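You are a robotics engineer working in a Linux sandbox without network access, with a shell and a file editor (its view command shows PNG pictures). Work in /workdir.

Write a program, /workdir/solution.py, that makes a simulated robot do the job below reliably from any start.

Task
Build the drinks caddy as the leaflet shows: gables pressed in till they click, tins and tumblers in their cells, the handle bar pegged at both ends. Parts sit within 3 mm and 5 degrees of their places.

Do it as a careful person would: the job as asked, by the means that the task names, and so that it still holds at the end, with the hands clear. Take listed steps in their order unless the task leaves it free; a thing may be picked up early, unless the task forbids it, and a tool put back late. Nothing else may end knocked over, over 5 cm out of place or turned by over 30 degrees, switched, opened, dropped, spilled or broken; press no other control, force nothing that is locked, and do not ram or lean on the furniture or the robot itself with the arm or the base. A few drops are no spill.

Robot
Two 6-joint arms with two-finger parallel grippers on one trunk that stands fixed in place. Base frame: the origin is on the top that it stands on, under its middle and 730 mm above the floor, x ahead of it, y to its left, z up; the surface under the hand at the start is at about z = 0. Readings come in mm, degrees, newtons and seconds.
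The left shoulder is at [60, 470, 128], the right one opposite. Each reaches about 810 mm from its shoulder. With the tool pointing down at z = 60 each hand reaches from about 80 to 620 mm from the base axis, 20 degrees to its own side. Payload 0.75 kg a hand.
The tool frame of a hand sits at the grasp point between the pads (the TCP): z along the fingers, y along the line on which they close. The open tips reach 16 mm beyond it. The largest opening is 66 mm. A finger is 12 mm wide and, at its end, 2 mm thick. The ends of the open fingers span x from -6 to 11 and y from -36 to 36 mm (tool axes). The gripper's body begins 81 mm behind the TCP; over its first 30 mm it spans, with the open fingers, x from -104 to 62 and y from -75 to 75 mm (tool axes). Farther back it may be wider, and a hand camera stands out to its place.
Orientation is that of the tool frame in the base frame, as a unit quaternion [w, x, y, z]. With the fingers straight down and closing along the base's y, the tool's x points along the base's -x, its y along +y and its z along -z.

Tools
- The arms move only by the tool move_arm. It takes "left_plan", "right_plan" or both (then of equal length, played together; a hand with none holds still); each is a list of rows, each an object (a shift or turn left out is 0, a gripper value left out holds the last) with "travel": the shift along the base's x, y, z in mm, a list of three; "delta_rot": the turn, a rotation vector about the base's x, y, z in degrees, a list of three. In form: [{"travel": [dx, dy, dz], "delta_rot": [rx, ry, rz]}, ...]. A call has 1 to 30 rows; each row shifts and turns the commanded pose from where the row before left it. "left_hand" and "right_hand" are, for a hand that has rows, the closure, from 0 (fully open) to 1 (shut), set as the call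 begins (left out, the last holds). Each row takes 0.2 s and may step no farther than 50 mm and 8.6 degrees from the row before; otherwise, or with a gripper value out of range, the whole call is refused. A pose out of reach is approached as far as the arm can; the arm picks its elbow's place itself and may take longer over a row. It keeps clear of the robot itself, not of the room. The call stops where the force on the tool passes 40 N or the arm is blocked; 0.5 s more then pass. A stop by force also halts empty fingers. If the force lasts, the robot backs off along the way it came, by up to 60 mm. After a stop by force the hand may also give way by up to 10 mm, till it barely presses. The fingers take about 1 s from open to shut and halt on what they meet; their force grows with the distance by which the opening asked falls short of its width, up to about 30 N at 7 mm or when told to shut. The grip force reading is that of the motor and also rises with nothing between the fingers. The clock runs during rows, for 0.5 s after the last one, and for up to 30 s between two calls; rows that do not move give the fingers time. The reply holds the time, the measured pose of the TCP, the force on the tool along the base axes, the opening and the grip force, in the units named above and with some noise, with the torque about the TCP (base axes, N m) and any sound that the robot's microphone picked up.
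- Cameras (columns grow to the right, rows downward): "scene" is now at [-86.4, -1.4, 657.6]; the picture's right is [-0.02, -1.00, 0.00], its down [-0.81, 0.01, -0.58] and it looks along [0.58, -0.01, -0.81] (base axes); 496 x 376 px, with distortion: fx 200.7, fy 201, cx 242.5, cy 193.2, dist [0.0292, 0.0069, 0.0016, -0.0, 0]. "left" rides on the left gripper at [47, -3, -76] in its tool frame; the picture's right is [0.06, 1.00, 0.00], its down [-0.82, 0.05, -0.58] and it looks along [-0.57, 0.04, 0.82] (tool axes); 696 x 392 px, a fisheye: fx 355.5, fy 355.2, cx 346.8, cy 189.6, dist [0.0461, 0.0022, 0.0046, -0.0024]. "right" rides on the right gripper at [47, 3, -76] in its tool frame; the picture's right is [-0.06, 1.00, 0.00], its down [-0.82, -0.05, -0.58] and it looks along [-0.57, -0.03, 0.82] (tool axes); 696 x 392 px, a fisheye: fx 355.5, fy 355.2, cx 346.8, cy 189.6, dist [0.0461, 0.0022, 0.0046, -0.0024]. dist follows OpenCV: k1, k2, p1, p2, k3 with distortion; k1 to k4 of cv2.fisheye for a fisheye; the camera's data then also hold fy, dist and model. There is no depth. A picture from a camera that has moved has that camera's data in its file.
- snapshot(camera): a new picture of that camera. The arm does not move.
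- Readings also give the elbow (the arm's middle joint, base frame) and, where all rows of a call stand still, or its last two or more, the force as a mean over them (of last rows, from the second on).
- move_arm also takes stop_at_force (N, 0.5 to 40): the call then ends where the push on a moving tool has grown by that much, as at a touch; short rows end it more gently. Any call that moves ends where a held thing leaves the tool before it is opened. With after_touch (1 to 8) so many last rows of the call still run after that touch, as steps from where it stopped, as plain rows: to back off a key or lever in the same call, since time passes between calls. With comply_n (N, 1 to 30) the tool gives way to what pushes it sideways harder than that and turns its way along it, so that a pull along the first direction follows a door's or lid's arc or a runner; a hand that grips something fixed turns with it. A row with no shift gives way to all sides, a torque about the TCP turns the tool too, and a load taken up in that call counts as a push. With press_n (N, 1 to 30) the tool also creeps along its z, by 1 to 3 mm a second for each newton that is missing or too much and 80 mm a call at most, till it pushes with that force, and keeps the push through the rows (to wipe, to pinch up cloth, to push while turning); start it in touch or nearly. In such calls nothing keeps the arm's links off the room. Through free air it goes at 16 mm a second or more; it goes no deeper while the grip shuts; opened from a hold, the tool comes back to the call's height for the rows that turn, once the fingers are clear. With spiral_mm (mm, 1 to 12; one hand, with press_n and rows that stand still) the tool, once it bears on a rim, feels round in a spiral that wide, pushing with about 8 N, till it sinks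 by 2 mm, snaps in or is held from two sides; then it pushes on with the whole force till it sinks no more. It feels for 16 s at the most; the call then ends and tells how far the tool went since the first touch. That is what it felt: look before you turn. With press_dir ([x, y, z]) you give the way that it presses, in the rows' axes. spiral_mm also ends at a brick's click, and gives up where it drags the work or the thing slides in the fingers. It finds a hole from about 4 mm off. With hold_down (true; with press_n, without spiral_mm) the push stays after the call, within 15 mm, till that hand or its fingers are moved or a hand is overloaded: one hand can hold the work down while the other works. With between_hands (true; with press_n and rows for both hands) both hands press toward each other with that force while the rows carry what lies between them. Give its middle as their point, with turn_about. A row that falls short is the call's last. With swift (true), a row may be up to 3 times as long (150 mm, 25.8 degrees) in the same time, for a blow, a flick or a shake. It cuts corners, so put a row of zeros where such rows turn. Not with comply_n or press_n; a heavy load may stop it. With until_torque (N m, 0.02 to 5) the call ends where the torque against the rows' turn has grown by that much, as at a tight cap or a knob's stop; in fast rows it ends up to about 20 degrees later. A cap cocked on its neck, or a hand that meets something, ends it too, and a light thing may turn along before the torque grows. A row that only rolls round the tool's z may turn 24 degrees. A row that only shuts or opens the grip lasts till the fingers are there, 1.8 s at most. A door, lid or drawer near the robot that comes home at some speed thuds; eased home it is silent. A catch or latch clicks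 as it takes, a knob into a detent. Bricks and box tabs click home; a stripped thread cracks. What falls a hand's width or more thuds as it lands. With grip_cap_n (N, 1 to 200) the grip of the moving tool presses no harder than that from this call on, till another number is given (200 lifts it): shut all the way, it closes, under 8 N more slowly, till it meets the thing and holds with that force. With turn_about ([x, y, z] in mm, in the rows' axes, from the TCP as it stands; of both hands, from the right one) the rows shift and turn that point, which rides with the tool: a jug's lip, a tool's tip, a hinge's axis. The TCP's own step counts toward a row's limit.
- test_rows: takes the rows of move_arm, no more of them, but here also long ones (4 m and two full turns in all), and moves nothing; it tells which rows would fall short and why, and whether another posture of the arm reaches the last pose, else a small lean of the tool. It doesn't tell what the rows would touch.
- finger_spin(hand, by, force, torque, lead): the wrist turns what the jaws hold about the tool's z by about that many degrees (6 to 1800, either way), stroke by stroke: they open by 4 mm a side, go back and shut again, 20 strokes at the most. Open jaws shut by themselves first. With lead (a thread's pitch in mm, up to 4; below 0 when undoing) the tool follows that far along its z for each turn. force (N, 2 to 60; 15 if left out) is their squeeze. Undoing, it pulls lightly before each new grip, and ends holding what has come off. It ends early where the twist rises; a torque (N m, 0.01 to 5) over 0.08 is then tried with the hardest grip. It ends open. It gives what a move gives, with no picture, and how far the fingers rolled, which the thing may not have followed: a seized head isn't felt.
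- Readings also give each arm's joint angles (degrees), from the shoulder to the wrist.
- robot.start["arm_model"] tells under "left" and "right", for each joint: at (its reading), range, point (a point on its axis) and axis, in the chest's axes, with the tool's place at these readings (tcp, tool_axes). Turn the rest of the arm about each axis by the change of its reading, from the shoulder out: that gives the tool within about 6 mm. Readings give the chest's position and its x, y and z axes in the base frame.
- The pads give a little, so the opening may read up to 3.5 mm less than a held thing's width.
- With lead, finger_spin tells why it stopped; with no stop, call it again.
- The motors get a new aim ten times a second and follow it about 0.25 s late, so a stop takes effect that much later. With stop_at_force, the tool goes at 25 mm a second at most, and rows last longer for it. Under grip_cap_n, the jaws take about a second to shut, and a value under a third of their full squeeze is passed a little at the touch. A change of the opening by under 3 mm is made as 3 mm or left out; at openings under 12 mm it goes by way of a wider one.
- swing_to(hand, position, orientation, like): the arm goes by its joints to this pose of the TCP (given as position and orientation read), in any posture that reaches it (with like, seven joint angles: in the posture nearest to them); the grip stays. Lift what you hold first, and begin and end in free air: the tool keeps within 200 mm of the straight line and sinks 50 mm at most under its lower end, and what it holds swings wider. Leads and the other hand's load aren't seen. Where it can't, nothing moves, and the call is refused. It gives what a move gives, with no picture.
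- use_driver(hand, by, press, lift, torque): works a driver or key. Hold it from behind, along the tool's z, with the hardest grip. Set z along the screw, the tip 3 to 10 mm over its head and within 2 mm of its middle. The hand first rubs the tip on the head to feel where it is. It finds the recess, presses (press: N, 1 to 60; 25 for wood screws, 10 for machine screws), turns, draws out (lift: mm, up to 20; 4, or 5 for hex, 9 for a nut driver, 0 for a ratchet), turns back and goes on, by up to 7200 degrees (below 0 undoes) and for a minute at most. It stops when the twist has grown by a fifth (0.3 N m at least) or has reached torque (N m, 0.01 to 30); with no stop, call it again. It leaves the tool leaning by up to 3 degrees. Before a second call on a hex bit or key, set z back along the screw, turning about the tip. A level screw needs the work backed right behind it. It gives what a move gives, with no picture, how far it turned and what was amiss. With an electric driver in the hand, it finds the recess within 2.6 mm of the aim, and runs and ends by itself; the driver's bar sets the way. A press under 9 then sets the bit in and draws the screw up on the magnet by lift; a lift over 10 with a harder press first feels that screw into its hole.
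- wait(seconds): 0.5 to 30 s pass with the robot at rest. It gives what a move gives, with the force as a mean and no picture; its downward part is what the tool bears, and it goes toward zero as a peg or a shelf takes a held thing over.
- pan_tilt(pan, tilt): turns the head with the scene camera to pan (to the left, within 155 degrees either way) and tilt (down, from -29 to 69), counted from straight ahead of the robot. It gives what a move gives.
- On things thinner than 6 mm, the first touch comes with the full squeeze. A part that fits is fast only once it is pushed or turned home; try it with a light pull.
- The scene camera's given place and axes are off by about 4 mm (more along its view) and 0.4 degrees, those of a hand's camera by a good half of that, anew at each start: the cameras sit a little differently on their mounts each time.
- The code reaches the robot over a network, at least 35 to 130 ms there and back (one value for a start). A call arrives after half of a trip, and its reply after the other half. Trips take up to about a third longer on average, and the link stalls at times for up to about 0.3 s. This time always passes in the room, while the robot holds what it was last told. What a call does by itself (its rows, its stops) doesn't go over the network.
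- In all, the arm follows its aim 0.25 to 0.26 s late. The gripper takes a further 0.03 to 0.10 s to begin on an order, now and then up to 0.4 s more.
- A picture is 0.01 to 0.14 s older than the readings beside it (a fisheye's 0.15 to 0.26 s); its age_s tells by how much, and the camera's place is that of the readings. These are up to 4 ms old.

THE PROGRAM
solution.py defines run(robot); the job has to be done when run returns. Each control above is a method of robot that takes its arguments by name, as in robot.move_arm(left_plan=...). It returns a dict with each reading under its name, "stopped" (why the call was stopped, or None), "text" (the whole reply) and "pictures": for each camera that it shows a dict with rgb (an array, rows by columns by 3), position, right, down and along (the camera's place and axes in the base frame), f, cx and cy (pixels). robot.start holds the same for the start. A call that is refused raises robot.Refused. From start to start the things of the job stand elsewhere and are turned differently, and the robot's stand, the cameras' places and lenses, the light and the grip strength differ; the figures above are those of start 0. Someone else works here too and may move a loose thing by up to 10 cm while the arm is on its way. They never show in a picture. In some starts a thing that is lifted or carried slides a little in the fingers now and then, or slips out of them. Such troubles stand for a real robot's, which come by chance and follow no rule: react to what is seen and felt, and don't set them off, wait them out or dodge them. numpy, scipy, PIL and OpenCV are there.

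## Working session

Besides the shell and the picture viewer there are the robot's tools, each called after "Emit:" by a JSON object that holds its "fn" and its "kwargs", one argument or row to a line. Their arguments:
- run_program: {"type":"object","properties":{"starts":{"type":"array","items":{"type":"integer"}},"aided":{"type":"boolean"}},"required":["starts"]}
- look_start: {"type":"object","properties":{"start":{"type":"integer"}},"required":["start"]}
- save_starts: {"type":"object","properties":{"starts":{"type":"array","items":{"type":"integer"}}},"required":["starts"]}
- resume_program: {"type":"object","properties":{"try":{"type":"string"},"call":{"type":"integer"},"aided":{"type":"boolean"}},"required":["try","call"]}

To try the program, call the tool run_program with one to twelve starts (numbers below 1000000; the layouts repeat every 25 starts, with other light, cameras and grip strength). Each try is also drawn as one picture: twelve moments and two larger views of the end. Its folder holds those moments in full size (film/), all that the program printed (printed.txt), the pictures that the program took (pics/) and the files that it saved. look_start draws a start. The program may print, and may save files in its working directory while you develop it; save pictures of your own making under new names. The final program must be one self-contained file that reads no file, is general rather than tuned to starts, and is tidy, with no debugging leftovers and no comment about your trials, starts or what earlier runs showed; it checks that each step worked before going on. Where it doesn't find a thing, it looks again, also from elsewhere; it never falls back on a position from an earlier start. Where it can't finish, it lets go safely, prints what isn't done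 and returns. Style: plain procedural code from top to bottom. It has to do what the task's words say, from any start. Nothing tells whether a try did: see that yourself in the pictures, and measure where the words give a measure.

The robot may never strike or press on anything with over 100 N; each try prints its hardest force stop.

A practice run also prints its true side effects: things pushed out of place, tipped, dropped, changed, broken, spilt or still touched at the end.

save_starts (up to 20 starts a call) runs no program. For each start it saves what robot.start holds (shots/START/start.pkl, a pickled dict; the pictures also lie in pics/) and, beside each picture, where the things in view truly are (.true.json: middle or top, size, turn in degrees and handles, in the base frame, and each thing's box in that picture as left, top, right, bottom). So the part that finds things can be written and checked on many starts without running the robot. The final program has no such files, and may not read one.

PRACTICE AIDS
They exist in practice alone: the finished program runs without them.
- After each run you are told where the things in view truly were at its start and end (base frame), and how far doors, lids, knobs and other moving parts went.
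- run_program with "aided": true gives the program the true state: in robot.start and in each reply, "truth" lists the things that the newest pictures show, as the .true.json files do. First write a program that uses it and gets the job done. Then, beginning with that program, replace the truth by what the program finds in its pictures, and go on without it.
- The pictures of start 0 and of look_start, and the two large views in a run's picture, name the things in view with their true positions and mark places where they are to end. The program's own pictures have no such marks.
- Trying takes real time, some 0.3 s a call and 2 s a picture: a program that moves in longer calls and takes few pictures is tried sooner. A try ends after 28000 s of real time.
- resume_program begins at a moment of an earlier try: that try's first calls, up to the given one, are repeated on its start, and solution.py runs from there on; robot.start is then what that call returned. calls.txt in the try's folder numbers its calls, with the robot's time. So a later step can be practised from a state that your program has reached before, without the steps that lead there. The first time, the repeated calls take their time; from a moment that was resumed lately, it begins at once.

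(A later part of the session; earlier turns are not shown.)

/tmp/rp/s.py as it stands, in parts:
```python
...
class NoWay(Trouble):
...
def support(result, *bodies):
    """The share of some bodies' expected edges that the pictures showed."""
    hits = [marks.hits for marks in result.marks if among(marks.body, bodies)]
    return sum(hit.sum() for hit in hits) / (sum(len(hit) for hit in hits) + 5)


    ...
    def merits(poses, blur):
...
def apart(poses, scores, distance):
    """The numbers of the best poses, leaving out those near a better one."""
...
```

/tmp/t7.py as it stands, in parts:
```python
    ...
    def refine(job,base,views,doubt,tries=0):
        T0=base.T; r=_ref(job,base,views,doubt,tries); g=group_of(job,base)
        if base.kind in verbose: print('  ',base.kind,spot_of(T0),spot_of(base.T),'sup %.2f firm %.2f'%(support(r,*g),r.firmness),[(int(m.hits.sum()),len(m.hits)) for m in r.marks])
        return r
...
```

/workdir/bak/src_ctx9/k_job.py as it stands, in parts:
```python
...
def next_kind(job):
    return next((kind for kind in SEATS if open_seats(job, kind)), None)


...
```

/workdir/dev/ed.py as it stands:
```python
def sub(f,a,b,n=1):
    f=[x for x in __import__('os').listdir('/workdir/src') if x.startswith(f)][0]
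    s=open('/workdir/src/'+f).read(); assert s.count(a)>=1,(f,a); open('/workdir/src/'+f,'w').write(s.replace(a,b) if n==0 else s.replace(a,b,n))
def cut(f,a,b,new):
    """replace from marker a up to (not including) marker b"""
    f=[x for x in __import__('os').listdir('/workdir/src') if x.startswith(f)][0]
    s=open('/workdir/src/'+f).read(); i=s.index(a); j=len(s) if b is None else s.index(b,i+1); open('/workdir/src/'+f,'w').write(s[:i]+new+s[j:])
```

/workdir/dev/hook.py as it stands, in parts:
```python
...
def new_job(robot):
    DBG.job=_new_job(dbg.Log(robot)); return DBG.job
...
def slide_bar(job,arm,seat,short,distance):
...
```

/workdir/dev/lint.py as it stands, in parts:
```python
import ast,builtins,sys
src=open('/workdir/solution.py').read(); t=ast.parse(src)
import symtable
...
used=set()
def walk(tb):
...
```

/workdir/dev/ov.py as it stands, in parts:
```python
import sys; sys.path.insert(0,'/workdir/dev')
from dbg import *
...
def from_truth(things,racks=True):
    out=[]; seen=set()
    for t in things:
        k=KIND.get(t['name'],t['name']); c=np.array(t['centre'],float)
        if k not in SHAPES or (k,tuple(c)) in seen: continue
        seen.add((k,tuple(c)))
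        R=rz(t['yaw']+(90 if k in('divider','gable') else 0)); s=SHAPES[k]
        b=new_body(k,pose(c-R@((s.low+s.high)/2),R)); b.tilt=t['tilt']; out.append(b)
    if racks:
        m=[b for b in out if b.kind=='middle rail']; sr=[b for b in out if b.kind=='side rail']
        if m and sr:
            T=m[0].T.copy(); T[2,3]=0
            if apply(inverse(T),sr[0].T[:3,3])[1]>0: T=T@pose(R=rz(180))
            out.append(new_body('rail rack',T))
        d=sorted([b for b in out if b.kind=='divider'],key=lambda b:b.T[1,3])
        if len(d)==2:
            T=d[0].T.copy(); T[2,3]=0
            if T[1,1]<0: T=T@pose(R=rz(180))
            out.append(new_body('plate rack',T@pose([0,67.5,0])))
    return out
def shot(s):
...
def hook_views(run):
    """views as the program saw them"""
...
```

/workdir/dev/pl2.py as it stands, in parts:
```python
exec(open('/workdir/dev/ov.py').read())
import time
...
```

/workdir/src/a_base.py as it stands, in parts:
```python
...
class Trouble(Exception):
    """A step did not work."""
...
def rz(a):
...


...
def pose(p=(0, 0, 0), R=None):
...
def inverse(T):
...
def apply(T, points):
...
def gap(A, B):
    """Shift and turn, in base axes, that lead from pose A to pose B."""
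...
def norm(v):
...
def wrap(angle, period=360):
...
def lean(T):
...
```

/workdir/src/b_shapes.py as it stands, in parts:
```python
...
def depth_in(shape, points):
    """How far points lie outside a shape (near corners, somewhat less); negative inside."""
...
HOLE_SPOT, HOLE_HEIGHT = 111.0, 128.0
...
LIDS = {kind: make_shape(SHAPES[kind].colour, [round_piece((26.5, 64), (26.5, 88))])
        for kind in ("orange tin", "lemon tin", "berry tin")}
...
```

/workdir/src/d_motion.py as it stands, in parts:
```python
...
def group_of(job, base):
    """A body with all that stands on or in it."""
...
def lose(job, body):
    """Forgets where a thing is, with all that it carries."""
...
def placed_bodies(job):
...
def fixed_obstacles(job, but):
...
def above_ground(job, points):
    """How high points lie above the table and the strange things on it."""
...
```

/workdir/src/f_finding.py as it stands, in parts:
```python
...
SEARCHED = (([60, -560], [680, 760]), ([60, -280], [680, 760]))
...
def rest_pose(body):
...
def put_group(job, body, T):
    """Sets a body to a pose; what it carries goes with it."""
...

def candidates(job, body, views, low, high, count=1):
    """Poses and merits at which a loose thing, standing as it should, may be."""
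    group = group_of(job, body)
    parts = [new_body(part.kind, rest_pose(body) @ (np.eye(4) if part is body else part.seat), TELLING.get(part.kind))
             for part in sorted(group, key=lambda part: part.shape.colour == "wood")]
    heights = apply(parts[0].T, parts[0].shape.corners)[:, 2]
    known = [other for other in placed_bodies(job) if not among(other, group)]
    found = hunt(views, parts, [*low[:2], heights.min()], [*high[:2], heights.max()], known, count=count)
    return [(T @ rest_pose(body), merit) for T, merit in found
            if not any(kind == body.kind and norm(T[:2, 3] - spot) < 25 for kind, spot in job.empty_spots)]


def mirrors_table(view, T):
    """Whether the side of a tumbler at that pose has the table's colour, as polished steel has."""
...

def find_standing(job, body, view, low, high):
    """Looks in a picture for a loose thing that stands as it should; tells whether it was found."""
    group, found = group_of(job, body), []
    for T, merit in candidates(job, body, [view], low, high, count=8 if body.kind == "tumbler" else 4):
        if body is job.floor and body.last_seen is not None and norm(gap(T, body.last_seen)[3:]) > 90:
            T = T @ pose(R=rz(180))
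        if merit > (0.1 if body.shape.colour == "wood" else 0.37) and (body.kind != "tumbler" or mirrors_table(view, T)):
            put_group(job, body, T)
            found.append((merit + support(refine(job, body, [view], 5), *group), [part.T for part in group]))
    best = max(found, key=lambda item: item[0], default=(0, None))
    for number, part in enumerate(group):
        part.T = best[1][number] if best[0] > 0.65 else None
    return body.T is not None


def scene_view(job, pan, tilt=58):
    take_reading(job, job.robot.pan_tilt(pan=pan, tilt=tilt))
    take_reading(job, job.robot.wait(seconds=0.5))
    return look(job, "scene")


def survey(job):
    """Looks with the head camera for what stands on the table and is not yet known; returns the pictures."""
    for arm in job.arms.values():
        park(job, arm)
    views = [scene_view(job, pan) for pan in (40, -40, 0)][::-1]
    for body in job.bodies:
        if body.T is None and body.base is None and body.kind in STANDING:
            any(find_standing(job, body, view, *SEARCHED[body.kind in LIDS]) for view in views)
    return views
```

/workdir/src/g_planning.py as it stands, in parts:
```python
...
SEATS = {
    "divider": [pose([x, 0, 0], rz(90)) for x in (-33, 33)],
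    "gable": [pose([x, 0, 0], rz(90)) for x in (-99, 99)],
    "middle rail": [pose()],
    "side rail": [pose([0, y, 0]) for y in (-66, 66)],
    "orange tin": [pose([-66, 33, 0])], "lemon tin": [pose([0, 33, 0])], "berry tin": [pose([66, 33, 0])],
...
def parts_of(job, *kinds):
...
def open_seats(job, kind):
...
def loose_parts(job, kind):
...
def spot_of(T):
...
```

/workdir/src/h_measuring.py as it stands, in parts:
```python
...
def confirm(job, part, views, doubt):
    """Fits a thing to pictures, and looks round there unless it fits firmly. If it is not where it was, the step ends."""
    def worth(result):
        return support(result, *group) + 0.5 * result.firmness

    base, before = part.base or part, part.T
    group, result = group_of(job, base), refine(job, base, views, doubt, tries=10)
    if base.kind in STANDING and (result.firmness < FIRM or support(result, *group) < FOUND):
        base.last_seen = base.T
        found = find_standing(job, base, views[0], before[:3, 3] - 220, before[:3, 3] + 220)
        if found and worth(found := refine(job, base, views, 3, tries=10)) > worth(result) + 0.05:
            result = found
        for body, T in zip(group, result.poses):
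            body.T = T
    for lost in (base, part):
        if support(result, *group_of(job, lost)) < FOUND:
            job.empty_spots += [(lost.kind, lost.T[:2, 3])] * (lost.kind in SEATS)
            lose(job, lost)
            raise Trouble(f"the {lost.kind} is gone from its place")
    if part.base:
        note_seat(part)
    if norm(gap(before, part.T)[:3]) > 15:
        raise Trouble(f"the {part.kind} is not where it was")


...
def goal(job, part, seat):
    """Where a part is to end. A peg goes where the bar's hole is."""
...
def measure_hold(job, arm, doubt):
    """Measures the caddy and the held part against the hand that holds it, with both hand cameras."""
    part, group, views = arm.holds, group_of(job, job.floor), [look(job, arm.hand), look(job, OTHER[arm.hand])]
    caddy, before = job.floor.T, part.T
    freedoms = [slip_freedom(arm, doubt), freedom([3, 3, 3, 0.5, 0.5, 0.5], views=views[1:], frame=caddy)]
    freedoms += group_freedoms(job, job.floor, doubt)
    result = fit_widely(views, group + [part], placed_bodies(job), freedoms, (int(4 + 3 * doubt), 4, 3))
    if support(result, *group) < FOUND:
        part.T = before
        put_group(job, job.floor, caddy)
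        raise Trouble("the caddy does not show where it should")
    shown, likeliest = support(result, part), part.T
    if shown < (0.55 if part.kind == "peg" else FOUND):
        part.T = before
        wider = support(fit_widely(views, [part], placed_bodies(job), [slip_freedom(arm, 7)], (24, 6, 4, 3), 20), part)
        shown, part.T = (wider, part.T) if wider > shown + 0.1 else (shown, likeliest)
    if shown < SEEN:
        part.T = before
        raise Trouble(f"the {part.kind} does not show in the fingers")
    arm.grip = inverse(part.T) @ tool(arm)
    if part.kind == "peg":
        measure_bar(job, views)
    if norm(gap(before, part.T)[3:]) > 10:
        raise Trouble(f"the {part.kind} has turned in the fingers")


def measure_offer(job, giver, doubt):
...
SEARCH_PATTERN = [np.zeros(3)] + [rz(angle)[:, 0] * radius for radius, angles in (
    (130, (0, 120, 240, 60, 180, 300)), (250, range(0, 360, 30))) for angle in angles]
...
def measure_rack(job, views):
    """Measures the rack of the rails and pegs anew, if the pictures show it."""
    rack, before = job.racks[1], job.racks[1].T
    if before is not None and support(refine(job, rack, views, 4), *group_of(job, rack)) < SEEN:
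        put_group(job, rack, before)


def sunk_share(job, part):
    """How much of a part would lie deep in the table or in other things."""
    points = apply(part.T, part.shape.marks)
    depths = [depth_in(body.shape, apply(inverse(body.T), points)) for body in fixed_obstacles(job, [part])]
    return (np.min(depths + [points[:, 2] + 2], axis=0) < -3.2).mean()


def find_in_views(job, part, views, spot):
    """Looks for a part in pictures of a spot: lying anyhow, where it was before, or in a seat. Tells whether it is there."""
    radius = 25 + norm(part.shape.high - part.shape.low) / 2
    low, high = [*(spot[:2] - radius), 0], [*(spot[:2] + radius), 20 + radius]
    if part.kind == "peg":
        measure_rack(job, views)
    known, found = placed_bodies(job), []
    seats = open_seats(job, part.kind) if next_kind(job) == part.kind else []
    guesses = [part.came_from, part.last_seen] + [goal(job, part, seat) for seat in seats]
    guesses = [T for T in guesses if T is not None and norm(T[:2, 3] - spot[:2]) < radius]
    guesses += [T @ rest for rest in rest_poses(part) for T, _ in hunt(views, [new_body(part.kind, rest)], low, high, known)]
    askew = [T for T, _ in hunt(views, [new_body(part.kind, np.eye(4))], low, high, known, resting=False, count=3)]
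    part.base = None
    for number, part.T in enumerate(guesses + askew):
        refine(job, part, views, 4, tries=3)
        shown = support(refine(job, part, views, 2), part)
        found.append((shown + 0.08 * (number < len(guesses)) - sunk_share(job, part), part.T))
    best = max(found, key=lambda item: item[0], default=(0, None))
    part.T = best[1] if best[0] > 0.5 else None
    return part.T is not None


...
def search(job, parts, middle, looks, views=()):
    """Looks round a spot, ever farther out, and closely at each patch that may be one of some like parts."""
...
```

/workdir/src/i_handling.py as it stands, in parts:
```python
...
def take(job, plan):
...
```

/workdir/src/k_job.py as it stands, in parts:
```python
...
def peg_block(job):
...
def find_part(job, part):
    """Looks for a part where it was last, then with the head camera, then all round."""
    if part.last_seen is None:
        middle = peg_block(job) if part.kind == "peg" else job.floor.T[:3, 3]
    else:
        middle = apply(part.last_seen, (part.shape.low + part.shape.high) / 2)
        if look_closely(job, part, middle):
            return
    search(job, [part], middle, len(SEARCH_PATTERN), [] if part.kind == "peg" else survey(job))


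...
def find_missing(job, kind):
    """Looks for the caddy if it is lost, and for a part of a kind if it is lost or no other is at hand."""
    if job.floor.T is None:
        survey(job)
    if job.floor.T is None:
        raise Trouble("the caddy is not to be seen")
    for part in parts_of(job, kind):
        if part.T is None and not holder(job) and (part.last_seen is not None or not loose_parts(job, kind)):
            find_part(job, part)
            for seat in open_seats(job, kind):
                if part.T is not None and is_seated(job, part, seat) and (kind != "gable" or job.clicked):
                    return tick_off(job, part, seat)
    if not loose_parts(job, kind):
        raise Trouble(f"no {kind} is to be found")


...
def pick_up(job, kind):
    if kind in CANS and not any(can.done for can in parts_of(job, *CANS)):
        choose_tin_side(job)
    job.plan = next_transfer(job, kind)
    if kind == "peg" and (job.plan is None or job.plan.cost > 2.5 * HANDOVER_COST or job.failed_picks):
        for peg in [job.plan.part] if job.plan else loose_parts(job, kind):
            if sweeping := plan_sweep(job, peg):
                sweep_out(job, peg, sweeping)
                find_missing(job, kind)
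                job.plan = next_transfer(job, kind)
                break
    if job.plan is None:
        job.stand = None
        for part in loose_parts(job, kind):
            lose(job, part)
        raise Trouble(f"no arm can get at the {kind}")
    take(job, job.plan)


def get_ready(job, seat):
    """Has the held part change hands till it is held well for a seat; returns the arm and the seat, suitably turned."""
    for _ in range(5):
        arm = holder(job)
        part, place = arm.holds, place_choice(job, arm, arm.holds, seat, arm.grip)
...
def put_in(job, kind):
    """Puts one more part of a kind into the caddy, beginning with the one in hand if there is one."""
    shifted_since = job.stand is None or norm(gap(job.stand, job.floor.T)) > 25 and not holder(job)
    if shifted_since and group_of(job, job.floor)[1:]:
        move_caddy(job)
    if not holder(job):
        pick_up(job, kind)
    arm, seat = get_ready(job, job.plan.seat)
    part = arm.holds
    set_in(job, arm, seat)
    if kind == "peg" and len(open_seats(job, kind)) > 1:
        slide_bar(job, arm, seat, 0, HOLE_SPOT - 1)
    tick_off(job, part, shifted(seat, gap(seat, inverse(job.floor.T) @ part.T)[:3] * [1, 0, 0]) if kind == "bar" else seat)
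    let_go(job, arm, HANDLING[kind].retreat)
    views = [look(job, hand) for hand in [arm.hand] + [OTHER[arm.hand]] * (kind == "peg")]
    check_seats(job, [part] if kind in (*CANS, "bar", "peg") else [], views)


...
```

View /workdir/v/a.png

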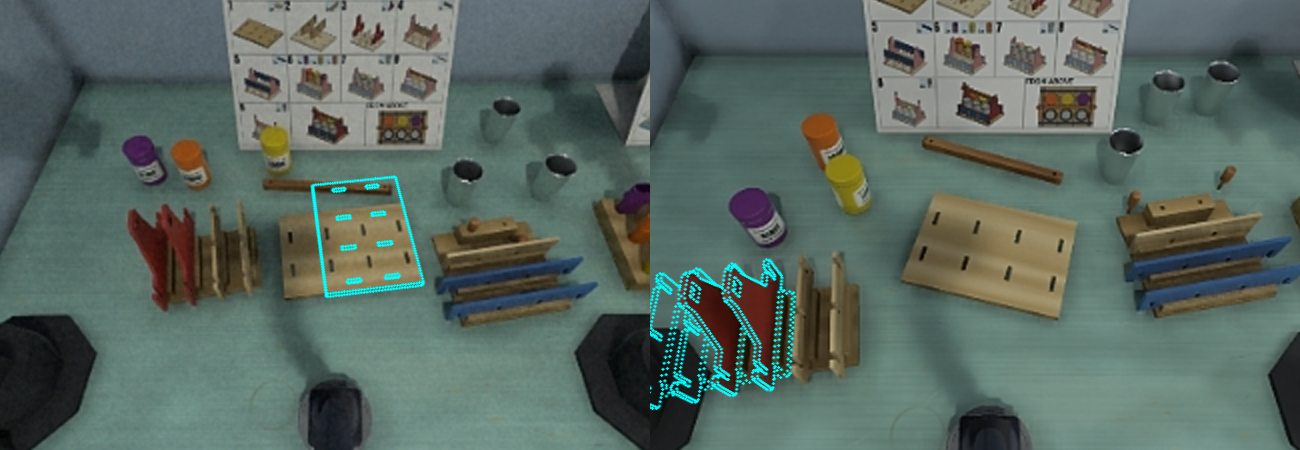

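```bash
cd /workdir && sed -n 52,101p src/c_vision.py; sed -n 296,381p src/c_vision.py
```

```text
def hue_of(rgb):
    """Red and blue against green, which shade leaves about the same."""
    logs = np.log(rgb + 6)
    return logs[..., ::2] - logs[..., 1:2]


HUES = {"table": (-0.23, -0.07), "wood": (0.13, -0.44), "brown": (0.34, -0.56), "peg": (0.33, -0.54),
        "red": (0.9, -0.2), "blue": (-0.5, 0.36), "orange": (0.6, -0.95), "yellow": (0.06, -1.3), "purple": (0.5, 0.66)}
LOOK_ALIKES = {"wood": ("brown", "peg"), "brown": ("wood", "peg", "orange"), "peg": ("brown", "orange"),
               "steel": ("orange", "yellow", "purple"), "dark steel": ("steel", "orange", "yellow", "purple")}
GLOSSY = {"steel": 0.6, "orange": 0, "yellow": 0, "purple": 0}  # their rims mirror; so much counts with any colour


def likeness(rgb, colour):
    """From 0 to 1: how well pixels agree with a material."""
    if colour == "black":
        return 1 / (1 + (rgb[..., 1] / 50) ** 4)
    if colour == "dark steel":
        return likeness(rgb, "steel") / (1 + (rgb[..., 1] / 95) ** 6)
    if colour == "steel":
        tolerance = 0.06 + 0.16 / (1 + (rgb[..., 1:2] / 60) ** 8)
        return 1 / (1 + ((((hue_of(rgb) - (-0.02, 0.03)) / tolerance) ** 2).sum(-1) / 4) ** 2)
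    usual = np.array(HUES[colour])
    size, way = norm(usual), unit(usual)
    miss = hue_of(rgb) - usual
    along = miss @ way
    spread = (along / np.where(along > 0, 0.4 * size, 0.24 * size)) ** 2
    spread += (miss @ [-way[1], way[0]] / (0.04 + 0.07 * size)) ** 2
    if colour == "peg":
        spread += (np.minimum(0, miss @ [1, 0.35]) / 0.033) ** 2 + (30 / (rgb[..., 1] + 1)) ** 4
    return 1 / (1 + (spread / 4) ** 2)


def table_gains(view, bodies):
    """The gains that give the bare table its usual hue; None where too little of it shows."""
    height, width = view.rgb.shape[:2]
    pixels = np.stack(np.meshgrid(np.arange(6, width, 12), np.arange(6, height, 12)), -1).reshape(-1, 2)
    rays = rays_through(view, pixels)
    ground = view.T[:3, 3] - rays * view.T[2, 3] / np.minimum(rays[:, 2:], -1e-3)
    rgb = sample(cv2.blur(view.rgb, (5, 5)), pixels)
    bare = (ground[:, 0] > 60) & (ground[:, 0] < 500) & (np.abs(ground[:, 1]) < 420)
    bare &= (cast(bodies + view.screens, view.T[:3, 3], rays)[1] < 0) & (rgb[:, 1] > 55) & (rgb[:, 1] < 230)
    bare &= np.linalg.norm(hue_of(rgb) - HUES["table"], axis=1) < 0.22
    if bare.sum() < 40:
        return None
    red, blue = np.exp(1.06 * (HUES["table"] - np.median(hue_of(rgb[bare]), axis=0)))
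    return np.array([red, 1, blue], np.float32) * 120 / np.median(rgb[bare, 1])


# ---------------------------------------------------------------- fitting shapes to edges
def expected_sight(view, bodies, step=3):
    """Per pixel: how far away those bodies or the robot show, and the colour that they have there."""
    height, width = view.rgb.shape[:2]
    pixels = np.stack(np.meshgrid(np.arange(0, width, step), np.arange(0, height, step)), -1) + (step - 1) / 2
    reach, met, _ = cast(bodies + view.screens, view.T[:3, 3], rays_through(view, pixels))
    colours = np.array([body.shape.colour for body in bodies + view.screens] + ["table"])[met]
    depth, colours = (layer.reshape(pixels.shape[:2]).repeat(step, 0).repeat(step, 1)[:height, :width]
                      for layer in (reach.astype(np.float32), colours))
    return Record(depth=depth, colours=colours)


def colour_map(view, colour, expected):
    """Per pixel: above zero for the colour, below for any other, and zero where nothing can be told."""
    image = (likeness(cv2.GaussianBlur(view.rgb, (0, 0), 0.7 + 0.5 * view.fisheye), colour) - 0.4).astype(np.float32)
    explained = np.isin(expected.colours, ["dark", colour, *LOOK_ALIKES.get(colour, ())])
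    image[explained] = image[[0, -1]] = image[:, [0, -1]] = 0
    return image


def agreement(view, image, depth, marks, poses, width):
    """For each pose: how well marks have their colour on the inside and, on the outline, not on the outside."""
    points, along, one, two = (np.einsum("nij,mj->nmi", poses[:, :3, :3], part) for part in marks)
    points = points + poses[:, None, :3, 3]
    sight = points - view.T[:3, 3]
    across = np.cross(sight, along)
    across = unit(across * np.sign((across * (one + two)).sum(-1, keepdims=True)))
    outline = (one * sight).sum(-1) * (two * sight).sum(-1) < 0
    inside = project(view, points - np.where(outline[..., None], across * width, (one + two) * 1.5))
    shown = np.linalg.norm(sight, axis=-1) < sample(depth, inside) + 8
    inner, outer = sample(image, inside) * shown, sample(image, project(view, points + across * width)) * shown
    return inner.mean(1) - 0.7 * (outer * outline).sum(1) / (outline.sum(1) + 2)


def hunt(views, parts, low, high, known=(), resting=True, count=1):
    """Poses, best first and with their merits, at which a group of parts would explain the pictures.

    The parts are bodies posed in the group's frame; low and high bound the space that is searched.
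    A resting group stands on the table; any other may lie anyhow."""
    random = np.random.default_rng(1)
    sights = [expected_sight(view, list(known)) for view in views]
    layers = []
    for colour in dict.fromkeys(part.shape.colour for part in parts):
        marks = np.hstack([[apply(part.T, part.shape.marks)]
                           + [way @ part.T[:3, :3].T for way in (part.shape.along, part.shape.one, part.shape.two)]
                           for part in parts if part.shape.colour == colour])
        layers.append((marks[:, random.permutation(marks.shape[1])[:130]],
                       [colour_map(view, colour, sight) for view, sight in zip(views, sights)]))
    marks, images = layers[0]
    size = norm(np.ptp(marks[0], axis=0))
    spots = random.uniform(low, high, (300, 200, 3))
    votes = np.array([sample(image, project(view, spots)) for view, image in zip(views, images)])
    seeds = spots[(votes.min(0) > -0.1) & (votes.sum(0) > 0.15 * min(2, len(views)))]
    if not len(seeds):
        return []

    def merits(poses, blur):
        total = 0
        for layer_marks, layer_images in layers:
            for view, image, sight in zip(views, layer_images, sights):
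                grain = norm(poses[0, :3, 3] - view.T[:3, 3]) / view.focus[0]
                soft = cv2.GaussianBlur(image, (0, 0), max(0.3, blur / grain))
                total = total + agreement(view, soft, sight.depth, layer_marks, poses, max(2.5, grain, blur))
        return total / len(layers) / len(views)

    free = np.array([1, 1, 0, 0, 0, 1] if resting else [1] * 6)
    poses = np.tile(np.eye(4), (1200, 1, 1))
    poses[:, :3, :3] = Rotation.from_rotvec(random.uniform(-math.pi, math.pi, (1200, 3)) * free[3:]).as_matrix()
    anchors = np.einsum("nij,nj->ni", poses[:, :3, :3], random.choice(marks[0], 1200))
    poses[:, :3, 3] = (random.choice(seeds, 1200) - anchors) * free[:3]
    scores = merits(poses, size / 30)
    for stride, kept in zip(np.geomspace(0.1, 0.008, 9), (60, 50, 40, 30, 24, 18, 14, 12, 12)):
        poses = poses[apart(poses, scores, size * (stride if count == 1 else 0.3))[:kept]].repeat(16, 0)
        steps = random.normal(size=(len(poses), 6)) * free * stride * (np.arange(len(poses)) % 16 > 0)[:, None]
        poses[:, :3, :3] = Rotation.from_rotvec(steps[:, 3:] * 2.5).as_matrix() @ poses[:, :3, :3]
        poses[:, :3, 3] += steps[:, :3] * size
        scores = merits(poses, size * stride / 3)
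    return [(poses[i], scores[i]) for i in apart(poses, scores, size / 3)[:count]]


def apart(poses, scores, distance):
    """The numbers of the best poses, leaving out those near a better one."""
    left, chosen = np.argsort(-scores), []
    while len(left) and len(chosen) < 60:
        chosen.append(left[0])
        left = left[np.linalg.norm(poses[left, :3, 3] - poses[left[0], :3, 3], axis=1) > distance]
    return chosen
```

```bash
cd /workdir && cat > /tmp/e4.py <<'E'
import sys; sys.path.insert(0,'/workdir/dev')
from ed import *
cut('c','    poses = np.tile(np.eye(4), (1200','    scores = merits(poses, size / 30)','''    poses = np.tile(np.eye(4), (4000 if size > 200 else 1200, 1, 1))
    poses[:, :3, :3] = Rotation.from_rotvec(random.uniform(-math.pi, math.pi, (len(poses), 3)) * free[3:]).as_matrix()
    anchors = np.einsum("nij,nj->ni", poses[:, :3, :3], random.choice(marks[0], len(poses)))
    poses[:, :3, 3] = (random.choice(seeds, len(poses)) - anchors) * free[:3]
    lever = 0.35 * size * (size > 200)
''')
sub('c','apart(poses, scores, size * (stride if count == 1 else 0.3))','apart(poses, scores, size * (stride if count == 1 else 0.3), lever)')
sub('c','apart(poses, scores, size / 3)','apart(poses, scores, size / 3, lever)')
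cut('c','def apart(',None,'''def apart(poses, scores, distance, lever):
    """The numbers of the best poses, leaving out those near a better one; a turn counts by the lever."""
    spots = np.hstack([poses[:, :3, 3], lever * poses[:, :3, 0]])
    left, chosen = np.argsort(-scores), []
    while len(left) and len(chosen) < 60:
        chosen.append(left[0])
        left = left[np.linalg.norm(spots[left] - spots[left[0]], axis=1) > distance]
    return chosen
''')
sub('f','count=8 if body.kind == "tumbler" else 4','count=4 if body.kind in LIDS else 8')
E
python /tmp/e4.py; cat > /tmp/t8.py <<'E'
exec(open('/workdir/dev/ov.py').read())
import glob,time
np.set_printoptions(precision=0,suppress=True,linewidth=200)
runs=sorted(glob.glob('runs/039_*')+glob.glob('runs/041_*'))[int(sys.argv[1])::2]
for run in runs:
    V=[v for v in hook_views(run) if v.camera=='scene'][:3][::-1]; S,B=shot(int(run[-3:])%25)
    job=new_job(Record(start=S)); line=run[-3:]; t=time.time()
    for body in job.bodies:
        if body.base is None and body.kind in ('floor','plate rack','rail rack','bar'):
            true=[b for b in B if b.kind==body.kind][0].T; line+=' |'+body.kind[:2]; keep=None
            for v in V:
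                good,bad=[(0,0)],[(0,0)]; g=group_of(job,body)
                for T,m in candidates(job,body,[v],*SEARCHED[0],8):
                    put_group(job,body,T); r=refine(job,body,[v],5); d=spot_of(body.T)-spot_of(true)
                    ok=norm(d[:2])<20 and abs(wrap(d[2],180 if body.kind in('floor','bar') else 360))<8
                    (good if ok else bad).append((m,support(r,*g)))
                    if ok: keep=body.T
                for b in g: b.T=None
                line+=' %d/%d'%tuple(100*max(sum(x) for x in y) for y in (good,bad))
            put_group(job,body,true if keep is None else keep)
    print(line,'%.0fs'%(time.time()-t),flush=True)
E
(python /tmp/t8.py 0 > /tmp/o0 & python /tmp/t8.py 1 > /tmp/o1; wait); sort /tmp/o0 /tmp/o1
```

```text
100 |fl 116/53 128/59 124/49 |pl 91/22 105/76 83/24 |ra 103/52 97/44 112/55 |ba 130/85 138/87 141/91 18s
103 |fl 135/52 144/61 133/62 |pl 98/29 0/26 84/53 |ra 106/52 99/54 111/60 |ba 141/83 159/126 143/127 24s
104 |fl 133/63 136/65 135/63 |pl 99/61 102/31 89/56 |ra 106/42 103/52 121/77 |ba 144/83 154/93 148/92 23s
105 |fl 133/51 139/51 133/58 |pl 106/56 101/50 91/32 |ra 103/52 92/47 118/61 |ba 140/79 145/118 150/93 21s
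106 |fl 125/50 128/60 128/54 |pl 92/62 96/35 85/54 |ra 105/54 103/59 120/77 |ba 132/118 142/118 143/89 21s
107 |fl 117/51 117/53 126/58 |pl 87/25 105/76 86/27 |ra 107/48 93/48 115/62 |ba 134/102 139/96 145/106 21s
108 |fl 130/61 133/57 133/63 |pl 102/59 100/34 89/46 |ra 110/56 104/53 111/76 |ba 139/83 145/82 148/110 21s
109 |fl 135/56 145/58 132/62 |pl 94/68 0/19 85/57 |ra 109/54 102/52 108/55 |ba 134/83 150/99 137/123 20s
110 |fl 119/66 120/68 125/70 |pl 100/59 105/31 97/24 |ra 105/53 100/49 105/57 |ba 148/88 153/128 153/93 20s
111 |fl 115/58 120/59 121/63 |pl 95/23 107/71 90/28 |ra 105/53 88/50 116/72 |ba 124/71 131/84 139/76 20s
112 |fl 133/63 142/55 135/64 |pl 97/60 102/38 86/36 |ra 68/50 96/48 110/56 |ba 134/64 147/86 142/83 20s
113 |fl 127/58 129/57 131/62 |pl 106/36 111/35 96/36 |ra 103/55 101/46 113/63 |ba 142/92 153/89 151/86 20s
114 |fl 135/57 142/60 133/62 |pl 96/59 0/6 81/25 |ra 112/56 110/57 116/74 |ba 143/111 145/91 149/92 20s
115 |fl 134/57 140/57 136/56 |pl 94/34 108/69 93/61 |ra 105/55 100/48 118/63 |ba 0/112 111/111 118/117 19s
116 |fl 133/58 139/52 135/47 |pl 91/56 0/37 86/52 |ra 110/54 107/54 118/64 |ba 134/71 152/128 145/89 18s
117 |fl 125/60 130/67 128/62 |pl 97/58 96/28 93/53 |ra 110/53 107/56 119/69 |ba 143/120 157/91 148/94 18s
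118 |fl 117/52 127/55 125/55 |pl 109/67 100/28 92/54 |ra 109/54 101/49 104/45 |ba 141/85 146/84 146/87 19s
119 |fl 121/56 123/55 121/59 |pl 104/37 100/31 95/54 |ra 94/52 91/50 110/56 |ba 135/82 143/86 142/84 18s
120 |fl 130/58 135/66 130/71 |pl 101/54 97/28 89/43 |ra 112/60 101/58 127/102 |ba 123/78 125/75 125/88 20s
121 |fl 124/58 126/70 131/70 |pl 108/56 0/67 90/43 |ra 112/51 101/54 112/62 |ba 144/58 153/71 151/83 19s
122 |fl 123/74 126/76 132/75 |pl 87/46 111/62 89/42 |ra 107/53 97/49 115/75 |ba 140/72 149/79 148/94 20s
123 |fl 113/51 118/51 119/57 |pl 93/55 0/102 89/54 |ra 106/49 102/50 109/61 |ba 135/70 149/116 145/83 21s
124 |fl 131/62 138/55 136/62 |pl 93/44 113/55 84/33 |ra 99/47 93/48 112/56 |ba 135/100 146/118 142/74 18s
```

```bash
cd /workdir && cat > /tmp/e5.py <<'E'
import sys; sys.path.insert(0,'/workdir/dev')
from ed import *
cut('f','def find_standing(','def scene_view(','''def find_standing(job, body, views, low, high):
    """Looks in one picture after another for a loose thing that stands as it should; tells whether it was found."""
    group, best = group_of(job, body), (0.65, [None] * len(job.bodies))
    for view in views:
        for T, merit in candidates(job, body, [view], low, high, count=4 if body.kind in LIDS else 8):
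            if body is job.floor and body.last_seen is not None and norm(gap(T, body.last_seen)[3:]) > 90:
                T = T @ pose(R=rz(180))
            if merit > (0.1 if body.shape.colour == "wood" else 0.37) and (body.kind != "tumbler" or mirrors_table(view, T)):
                put_group(job, body, T)
                score = merit + support(refine(job, body, [view], 5), *group)
                best = max(best, (score, [part.T for part in group]), key=lambda item: item[0])
        if best[0] > 0.85:
            break
    for part, T in zip(group, best[1]):
        part.T = T
    return body.T is not None


''')
sub('f','any(find_standing(job, body, view, *SEARCHED[body.kind in LIDS]) for view in views)','find_standing(job, body, views, *SEARCHED[body.kind in LIDS])')
sub('h','find_standing(job, base, views[0],','find_standing(job, base, views[:1],')
cut('h','def sunk_share(','def find_in_views(','''def sunk_share(job, part):
    """How much of a part's core would lie in the table or in other things; what sticks out below it may be in a hole."""
    core = part.shape.marks[part.shape.marks[:, 2] > (0 if lean(part.T) < 12 else -np.inf)]
    points = apply(part.T, (core + core.mean(0)) / 2)
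    depths = [depth_in(body.shape, apply(inverse(body.T), points)) for body in fixed_obstacles(job, [part])]
    return (np.min(depths + [above_ground(job, points)], axis=0) < -2).mean()


''')
sub('h','''    if part.kind == "peg":
        measure_rack(job, views)
    known, found = placed_bodies(job), []
    seats = open_seats(job, part.kind) if next_kind(job) == part.kind else []
    guesses = [part.came_from, part.last_seen] + [goal(job, part, seat) for seat in seats]
''','''    seats = open_seats(job, part.kind) if next_kind(job) == part.kind else []
    guesses = [part.came_from, part.last_seen] + [goal(job, part, seat) for seat in seats]
    if part.kind == "peg" and job.racks[1].T is not None:
        measure_rack(job, views)
        guesses += [job.racks[1].T @ pose([x, 50, 40]) for x in (-30, 30)]
    known, found = placed_bodies(job), []
''')
sub('h','''        shown = support(refine(job, part, views, 2), part)
        found.append((shown + 0.08 * (number < len(guesses)) - sunk_share(job, part), part.T))
    best = max(found, key=lambda item: item[0], default=(0, None))
    part.T = best[1] if best[0] > 0.5 else None
''','''        result = refine(job, part, views, 2)
        doubt = sunk_share(job, part) + 0.08 * (number >= len(guesses)) + 0.1 * misses_near(job, part.kind, part.T)
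        found.append((support(result, part) + 0.3 * result.firmness - doubt, part.T))
    best = max(found, key=lambda item: item[0], default=(0, None))
    part.T = best[1] if best[0] > 0.5 else None
''')
sub('h','if before is not None and support(','if support(')
sub('f','''    return [(T @ rest_pose(body), merit) for T, merit in found
            if not any(kind == body.kind and norm(T[:2, 3] - spot) < 25 for kind, spot in job.empty_spots)]
''','''    return [(T @ rest_pose(body), merit) for T, merit in found if not misses_near(job, body.kind, T)]
''')
sub('f','def candidates(','''def misses_near(job, kind, T):
    """How often a thing that was taken for a part of a kind has come to nothing about there."""
    return sum(other == kind and norm(T[:2, 3] - spot) < 25 for other, spot in job.empty_spots)


def distrust(job, body):
    job.empty_spots += [(body.kind, body.T[:2, 3])] * (body.kind in SEATS)
    lose(job, body)


def candidates(''')
sub('h','''            job.empty_spots += [(lost.kind, lost.T[:2, 3])] * (lost.kind in SEATS)
            lose(job, lost)
''','''            distrust(job, lost)
''')
sub('k','''        for part in loose_parts(job, kind):
            lose(job, part)
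        raise Trouble(f"no arm can get at the {kind}")
    take(job, job.plan)
''','''        for part in loose_parts(job, kind):
            (distrust if kind == "peg" else lose)(job, part.base or part)
        raise Trouble(f"no arm can get at the {kind}")
    try:
        take(job, job.plan)
    except Trouble:
        if job.plan.part.T is not None and len(job.failed_picks) % 3 == 2:
            lose(job, job.plan.part.base or job.plan.part)
        raise
''')
sub('k','''    if job.floor.T is None:
        survey(job)
    if job.floor.T is None:
''','''    if job.floor.T is None or any(part.T is None and part.base for part in parts_of(job, kind)):
        survey(job)
    if job.floor.T is None:
''')
sub('k','''    search(job, [part], middle, len(SEARCH_PATTERN), [] if part.kind == "peg" else survey(job))
''','''    if part.kind == "peg":
        search(job, [part], middle, 4)
        search(job, [part], peg_block(job), 4)
    search(job, [part], middle, len(SEARCH_PATTERN), [] if part.kind == "peg" else survey(job))
''')
sub('k','''    if kind == "peg" and len(open_seats(job, kind)) > 1:
        slide_bar(job, arm, seat, 0, HOLE_SPOT - 1)
''','''    if kind == "peg":
        slide_bar(job, arm, seat, 0, HOLE_SPOT - (len(open_seats(job, kind)) > 1))
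''')
E
python /tmp/e5.py && python dev/lint.py; sed -n '/^def find_part/,/^def choose_tin_side/p' src/k_job.py; ./lg 041_start116 "==== peg" 200 | grep -E "TROUBLE|grasp|  ?at (20|-1|5|16)|slide|bear|seats|patch|bar .*->|pe:" | cut -c1-100 | head -48
```

```text
unused ['FINGER', 'FINGERTIP', 'RIM_SECTION', 'angle']
long 
def find_part(job, part):
    """Looks for a part where it was last, then with the head camera, then all round."""
    if part.last_seen is None:
        middle = peg_block(job) if part.kind == "peg" else job.floor.T[:3, 3]
    else:
        middle = apply(part.last_seen, (part.shape.low + part.shape.high) / 2)
        if look_closely(job, part, middle):
            return
    if part.kind == "peg":
        search(job, [part], middle, 4)
        search(job, [part], peg_block(job), 4)
    search(job, [part], middle, len(SEARCH_PATTERN), [] if part.kind == "peg" else survey(job))


def tick_off(job, part, seat):
    part.done, part.base, part.seat = True, job.floor, seat


def find_missing(job, kind):
    """Looks for the caddy if it is lost, and for a part of a kind if it is lost or no other is at hand."""
    if job.floor.T is None or any(part.T is None and part.base for part in parts_of(job, kind)):
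        survey(job)
    if job.floor.T is None:
        raise Trouble("the caddy is not to be seen")
    for part in parts_of(job, kind):
        if part.T is None and not holder(job) and (part.last_seen is not None or not loose_parts(job, kind)):
            find_part(job, part)
            for seat in open_seats(job, kind):
                if part.T is not None and is_seated(job, part, seat) and (kind != "gable" or job.clicked):
                    return tick_off(job, part, seat)
    if not loose_parts(job, kind):
        raise Trouble(f"no {kind} is to be found")


def choose_tin_side(job):
[609 1084] fit 176 confirm pe:80 all:80 err 1.1 firm 0.79
[611 1088] fit 177 confirm pe:84 all:84 err 1.1 firm 0.73
[611 1088] grasp peg left 16 [269.4 -175.3 40.4] lean 3 tool [0.47 -0.49 -0.73]
[625 1111] fit 180 measure_hold pe:80 all:84 err 1.0 firm 0.53
[625 1111] bar -4.1 -> -4.4
[629 1114] fit 182 measure_hold pe:80 all:83 err 0.7 firm 0.53
[629 1114] bar -4.4 -> -4.7
[632 1119] at 20 [0.3 0.1 19.7 0 -0 -0.4] [1.5 -0.3 4.9]
[633 1122] at -1.5 [1.3 -0.3 -0.1 -0.1 -0.3 -0.3] [1.9 1 6.7]
[635 1122] fit 184 measure_hold pe:62 all:79 err 1.1 firm 0.34
[635 1122] bar -4.7 -> -4.1
[637 1128] slide bar -4.1 -> -0.2 [-6.1 7.3 -0.1]
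[641 1131] bar -0.2 -> 0.0
[641 1131] seats [('peg', [-0.4, -0.4, 0.2])]
[643 1138] fit 189 confirm pe:74 all:74 err 1.5 firm 0.61
[645 1140] fit 190 confirm pe:80 all:80 err 0.9 firm 0.47
[645 1140] grasp peg right 16 [243.9 -227.9 37.9] lean 5 tool [0.17 -0.11 -0.98]
[659 1166] fit 193 measure_hold pe:75 all:84 err 1.9 firm 0.39
[659 1166] bar 0.0 -> 1.0
[659 1166] TROUBLE peg the peg has slid in the fingers ['set_in', 'arrive']
[668 1183] fit 197 measure_hold pe:78 all:88 err 1.0 firm 0.42
[668 1183] bar 1.0 -> 0.9
[672 1186] fit 199 measure_hold pe:74 all:86 err 1.1 firm 0.28
[672 1186] bar 0.9 -> 0.8
[675 1192] at 20 [0.2 0.2 20.2 0 -0 0.1] [1.7 3.1 4.3]
[676 1194] at -1.5 [-0.6 -0.9 -0 -0.4 -0.1 -0 ] [1.5 0.9 9 ]
[678 1194] fit 201 measure_hold pe:37 all:83 err 0.9 firm 0.06
[678 1194] fit 202 measure_hold pe:56 all:56 err 1.1 firm 0.24
[678 1194] bar 0.8 -> 0.7
[679 1202] at 5 [-1.1 -0 2.9 0.1 0.6 0.1] [5.8 9.4 0.7]
[680 1204] at 16 [-0.8 0.5 16.4 0.3 0.1 0 ] [3 5.1 -0.9]
[681 1205] slide bar 0.7 -> 2.0 [5.4 10.2 1.7]
[682 1207] at -1.5 [0.3 0.1 1.6 0.1 -0.3 0.2] [-0.3 0 7.4]
[683 1210] bear [-0 -0 -5] [-0.4 0.2 -3.8 0.2 0.1 0.3] [1.9 2.3 11 ]
[684 1213] bear [-0 -0 -10] [-0.2 0.4 -4.1 0.3 -0 0.2] [2.6 3.4 14.5]
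[685 1215] bear [0 0 0] [0.2 0.1 -4.1 0.2 -0.1 0.1] [2 0.3 8.1]
[687 1215] fit 204 measure_hold pe:50 all:87 err 1.3 firm 0.20
[687 1215] fit 205 measure_hold pe:58 all:58 err 0.7 firm 0.49
[687 1215] bar 2.0 -> 0.1
[688 1222] at 5 [-0.3 0.5 3.7 0.2 0.2 -0.1] [4.8 8.9 2.5]
[689 1224] at 16 [-1 -0.1 15.3 0.4 0.3 0 ] [-0.4 0.7 -5.9]
[690 1226] slide bar 0.1 -> 1.5 [4.6 6.9 -0.8]
[691 1228] at -1.5 [-0.5 0.3 -1.5 -0.2 0 0.1] [2.2 2.3 6.7]
[693 1228] fit 207 measure_hold pe:43 all:88 err 1.2 firm 0.28
[693 1228] fit 208 measure_hold pe:59 all:59 err 0.9 firm 0.37
[693 1228] bar 1.5 -> 0.0
[694 1234] at 5 [-1.2 1.3 0.8 0.2 0.6 0.2] [5.7 7.4 -2.1]
[695 1236] at 16 [-0.8 0.4 16 0.3 0.3 0 ] [0.7 1.2 -5.2]
```

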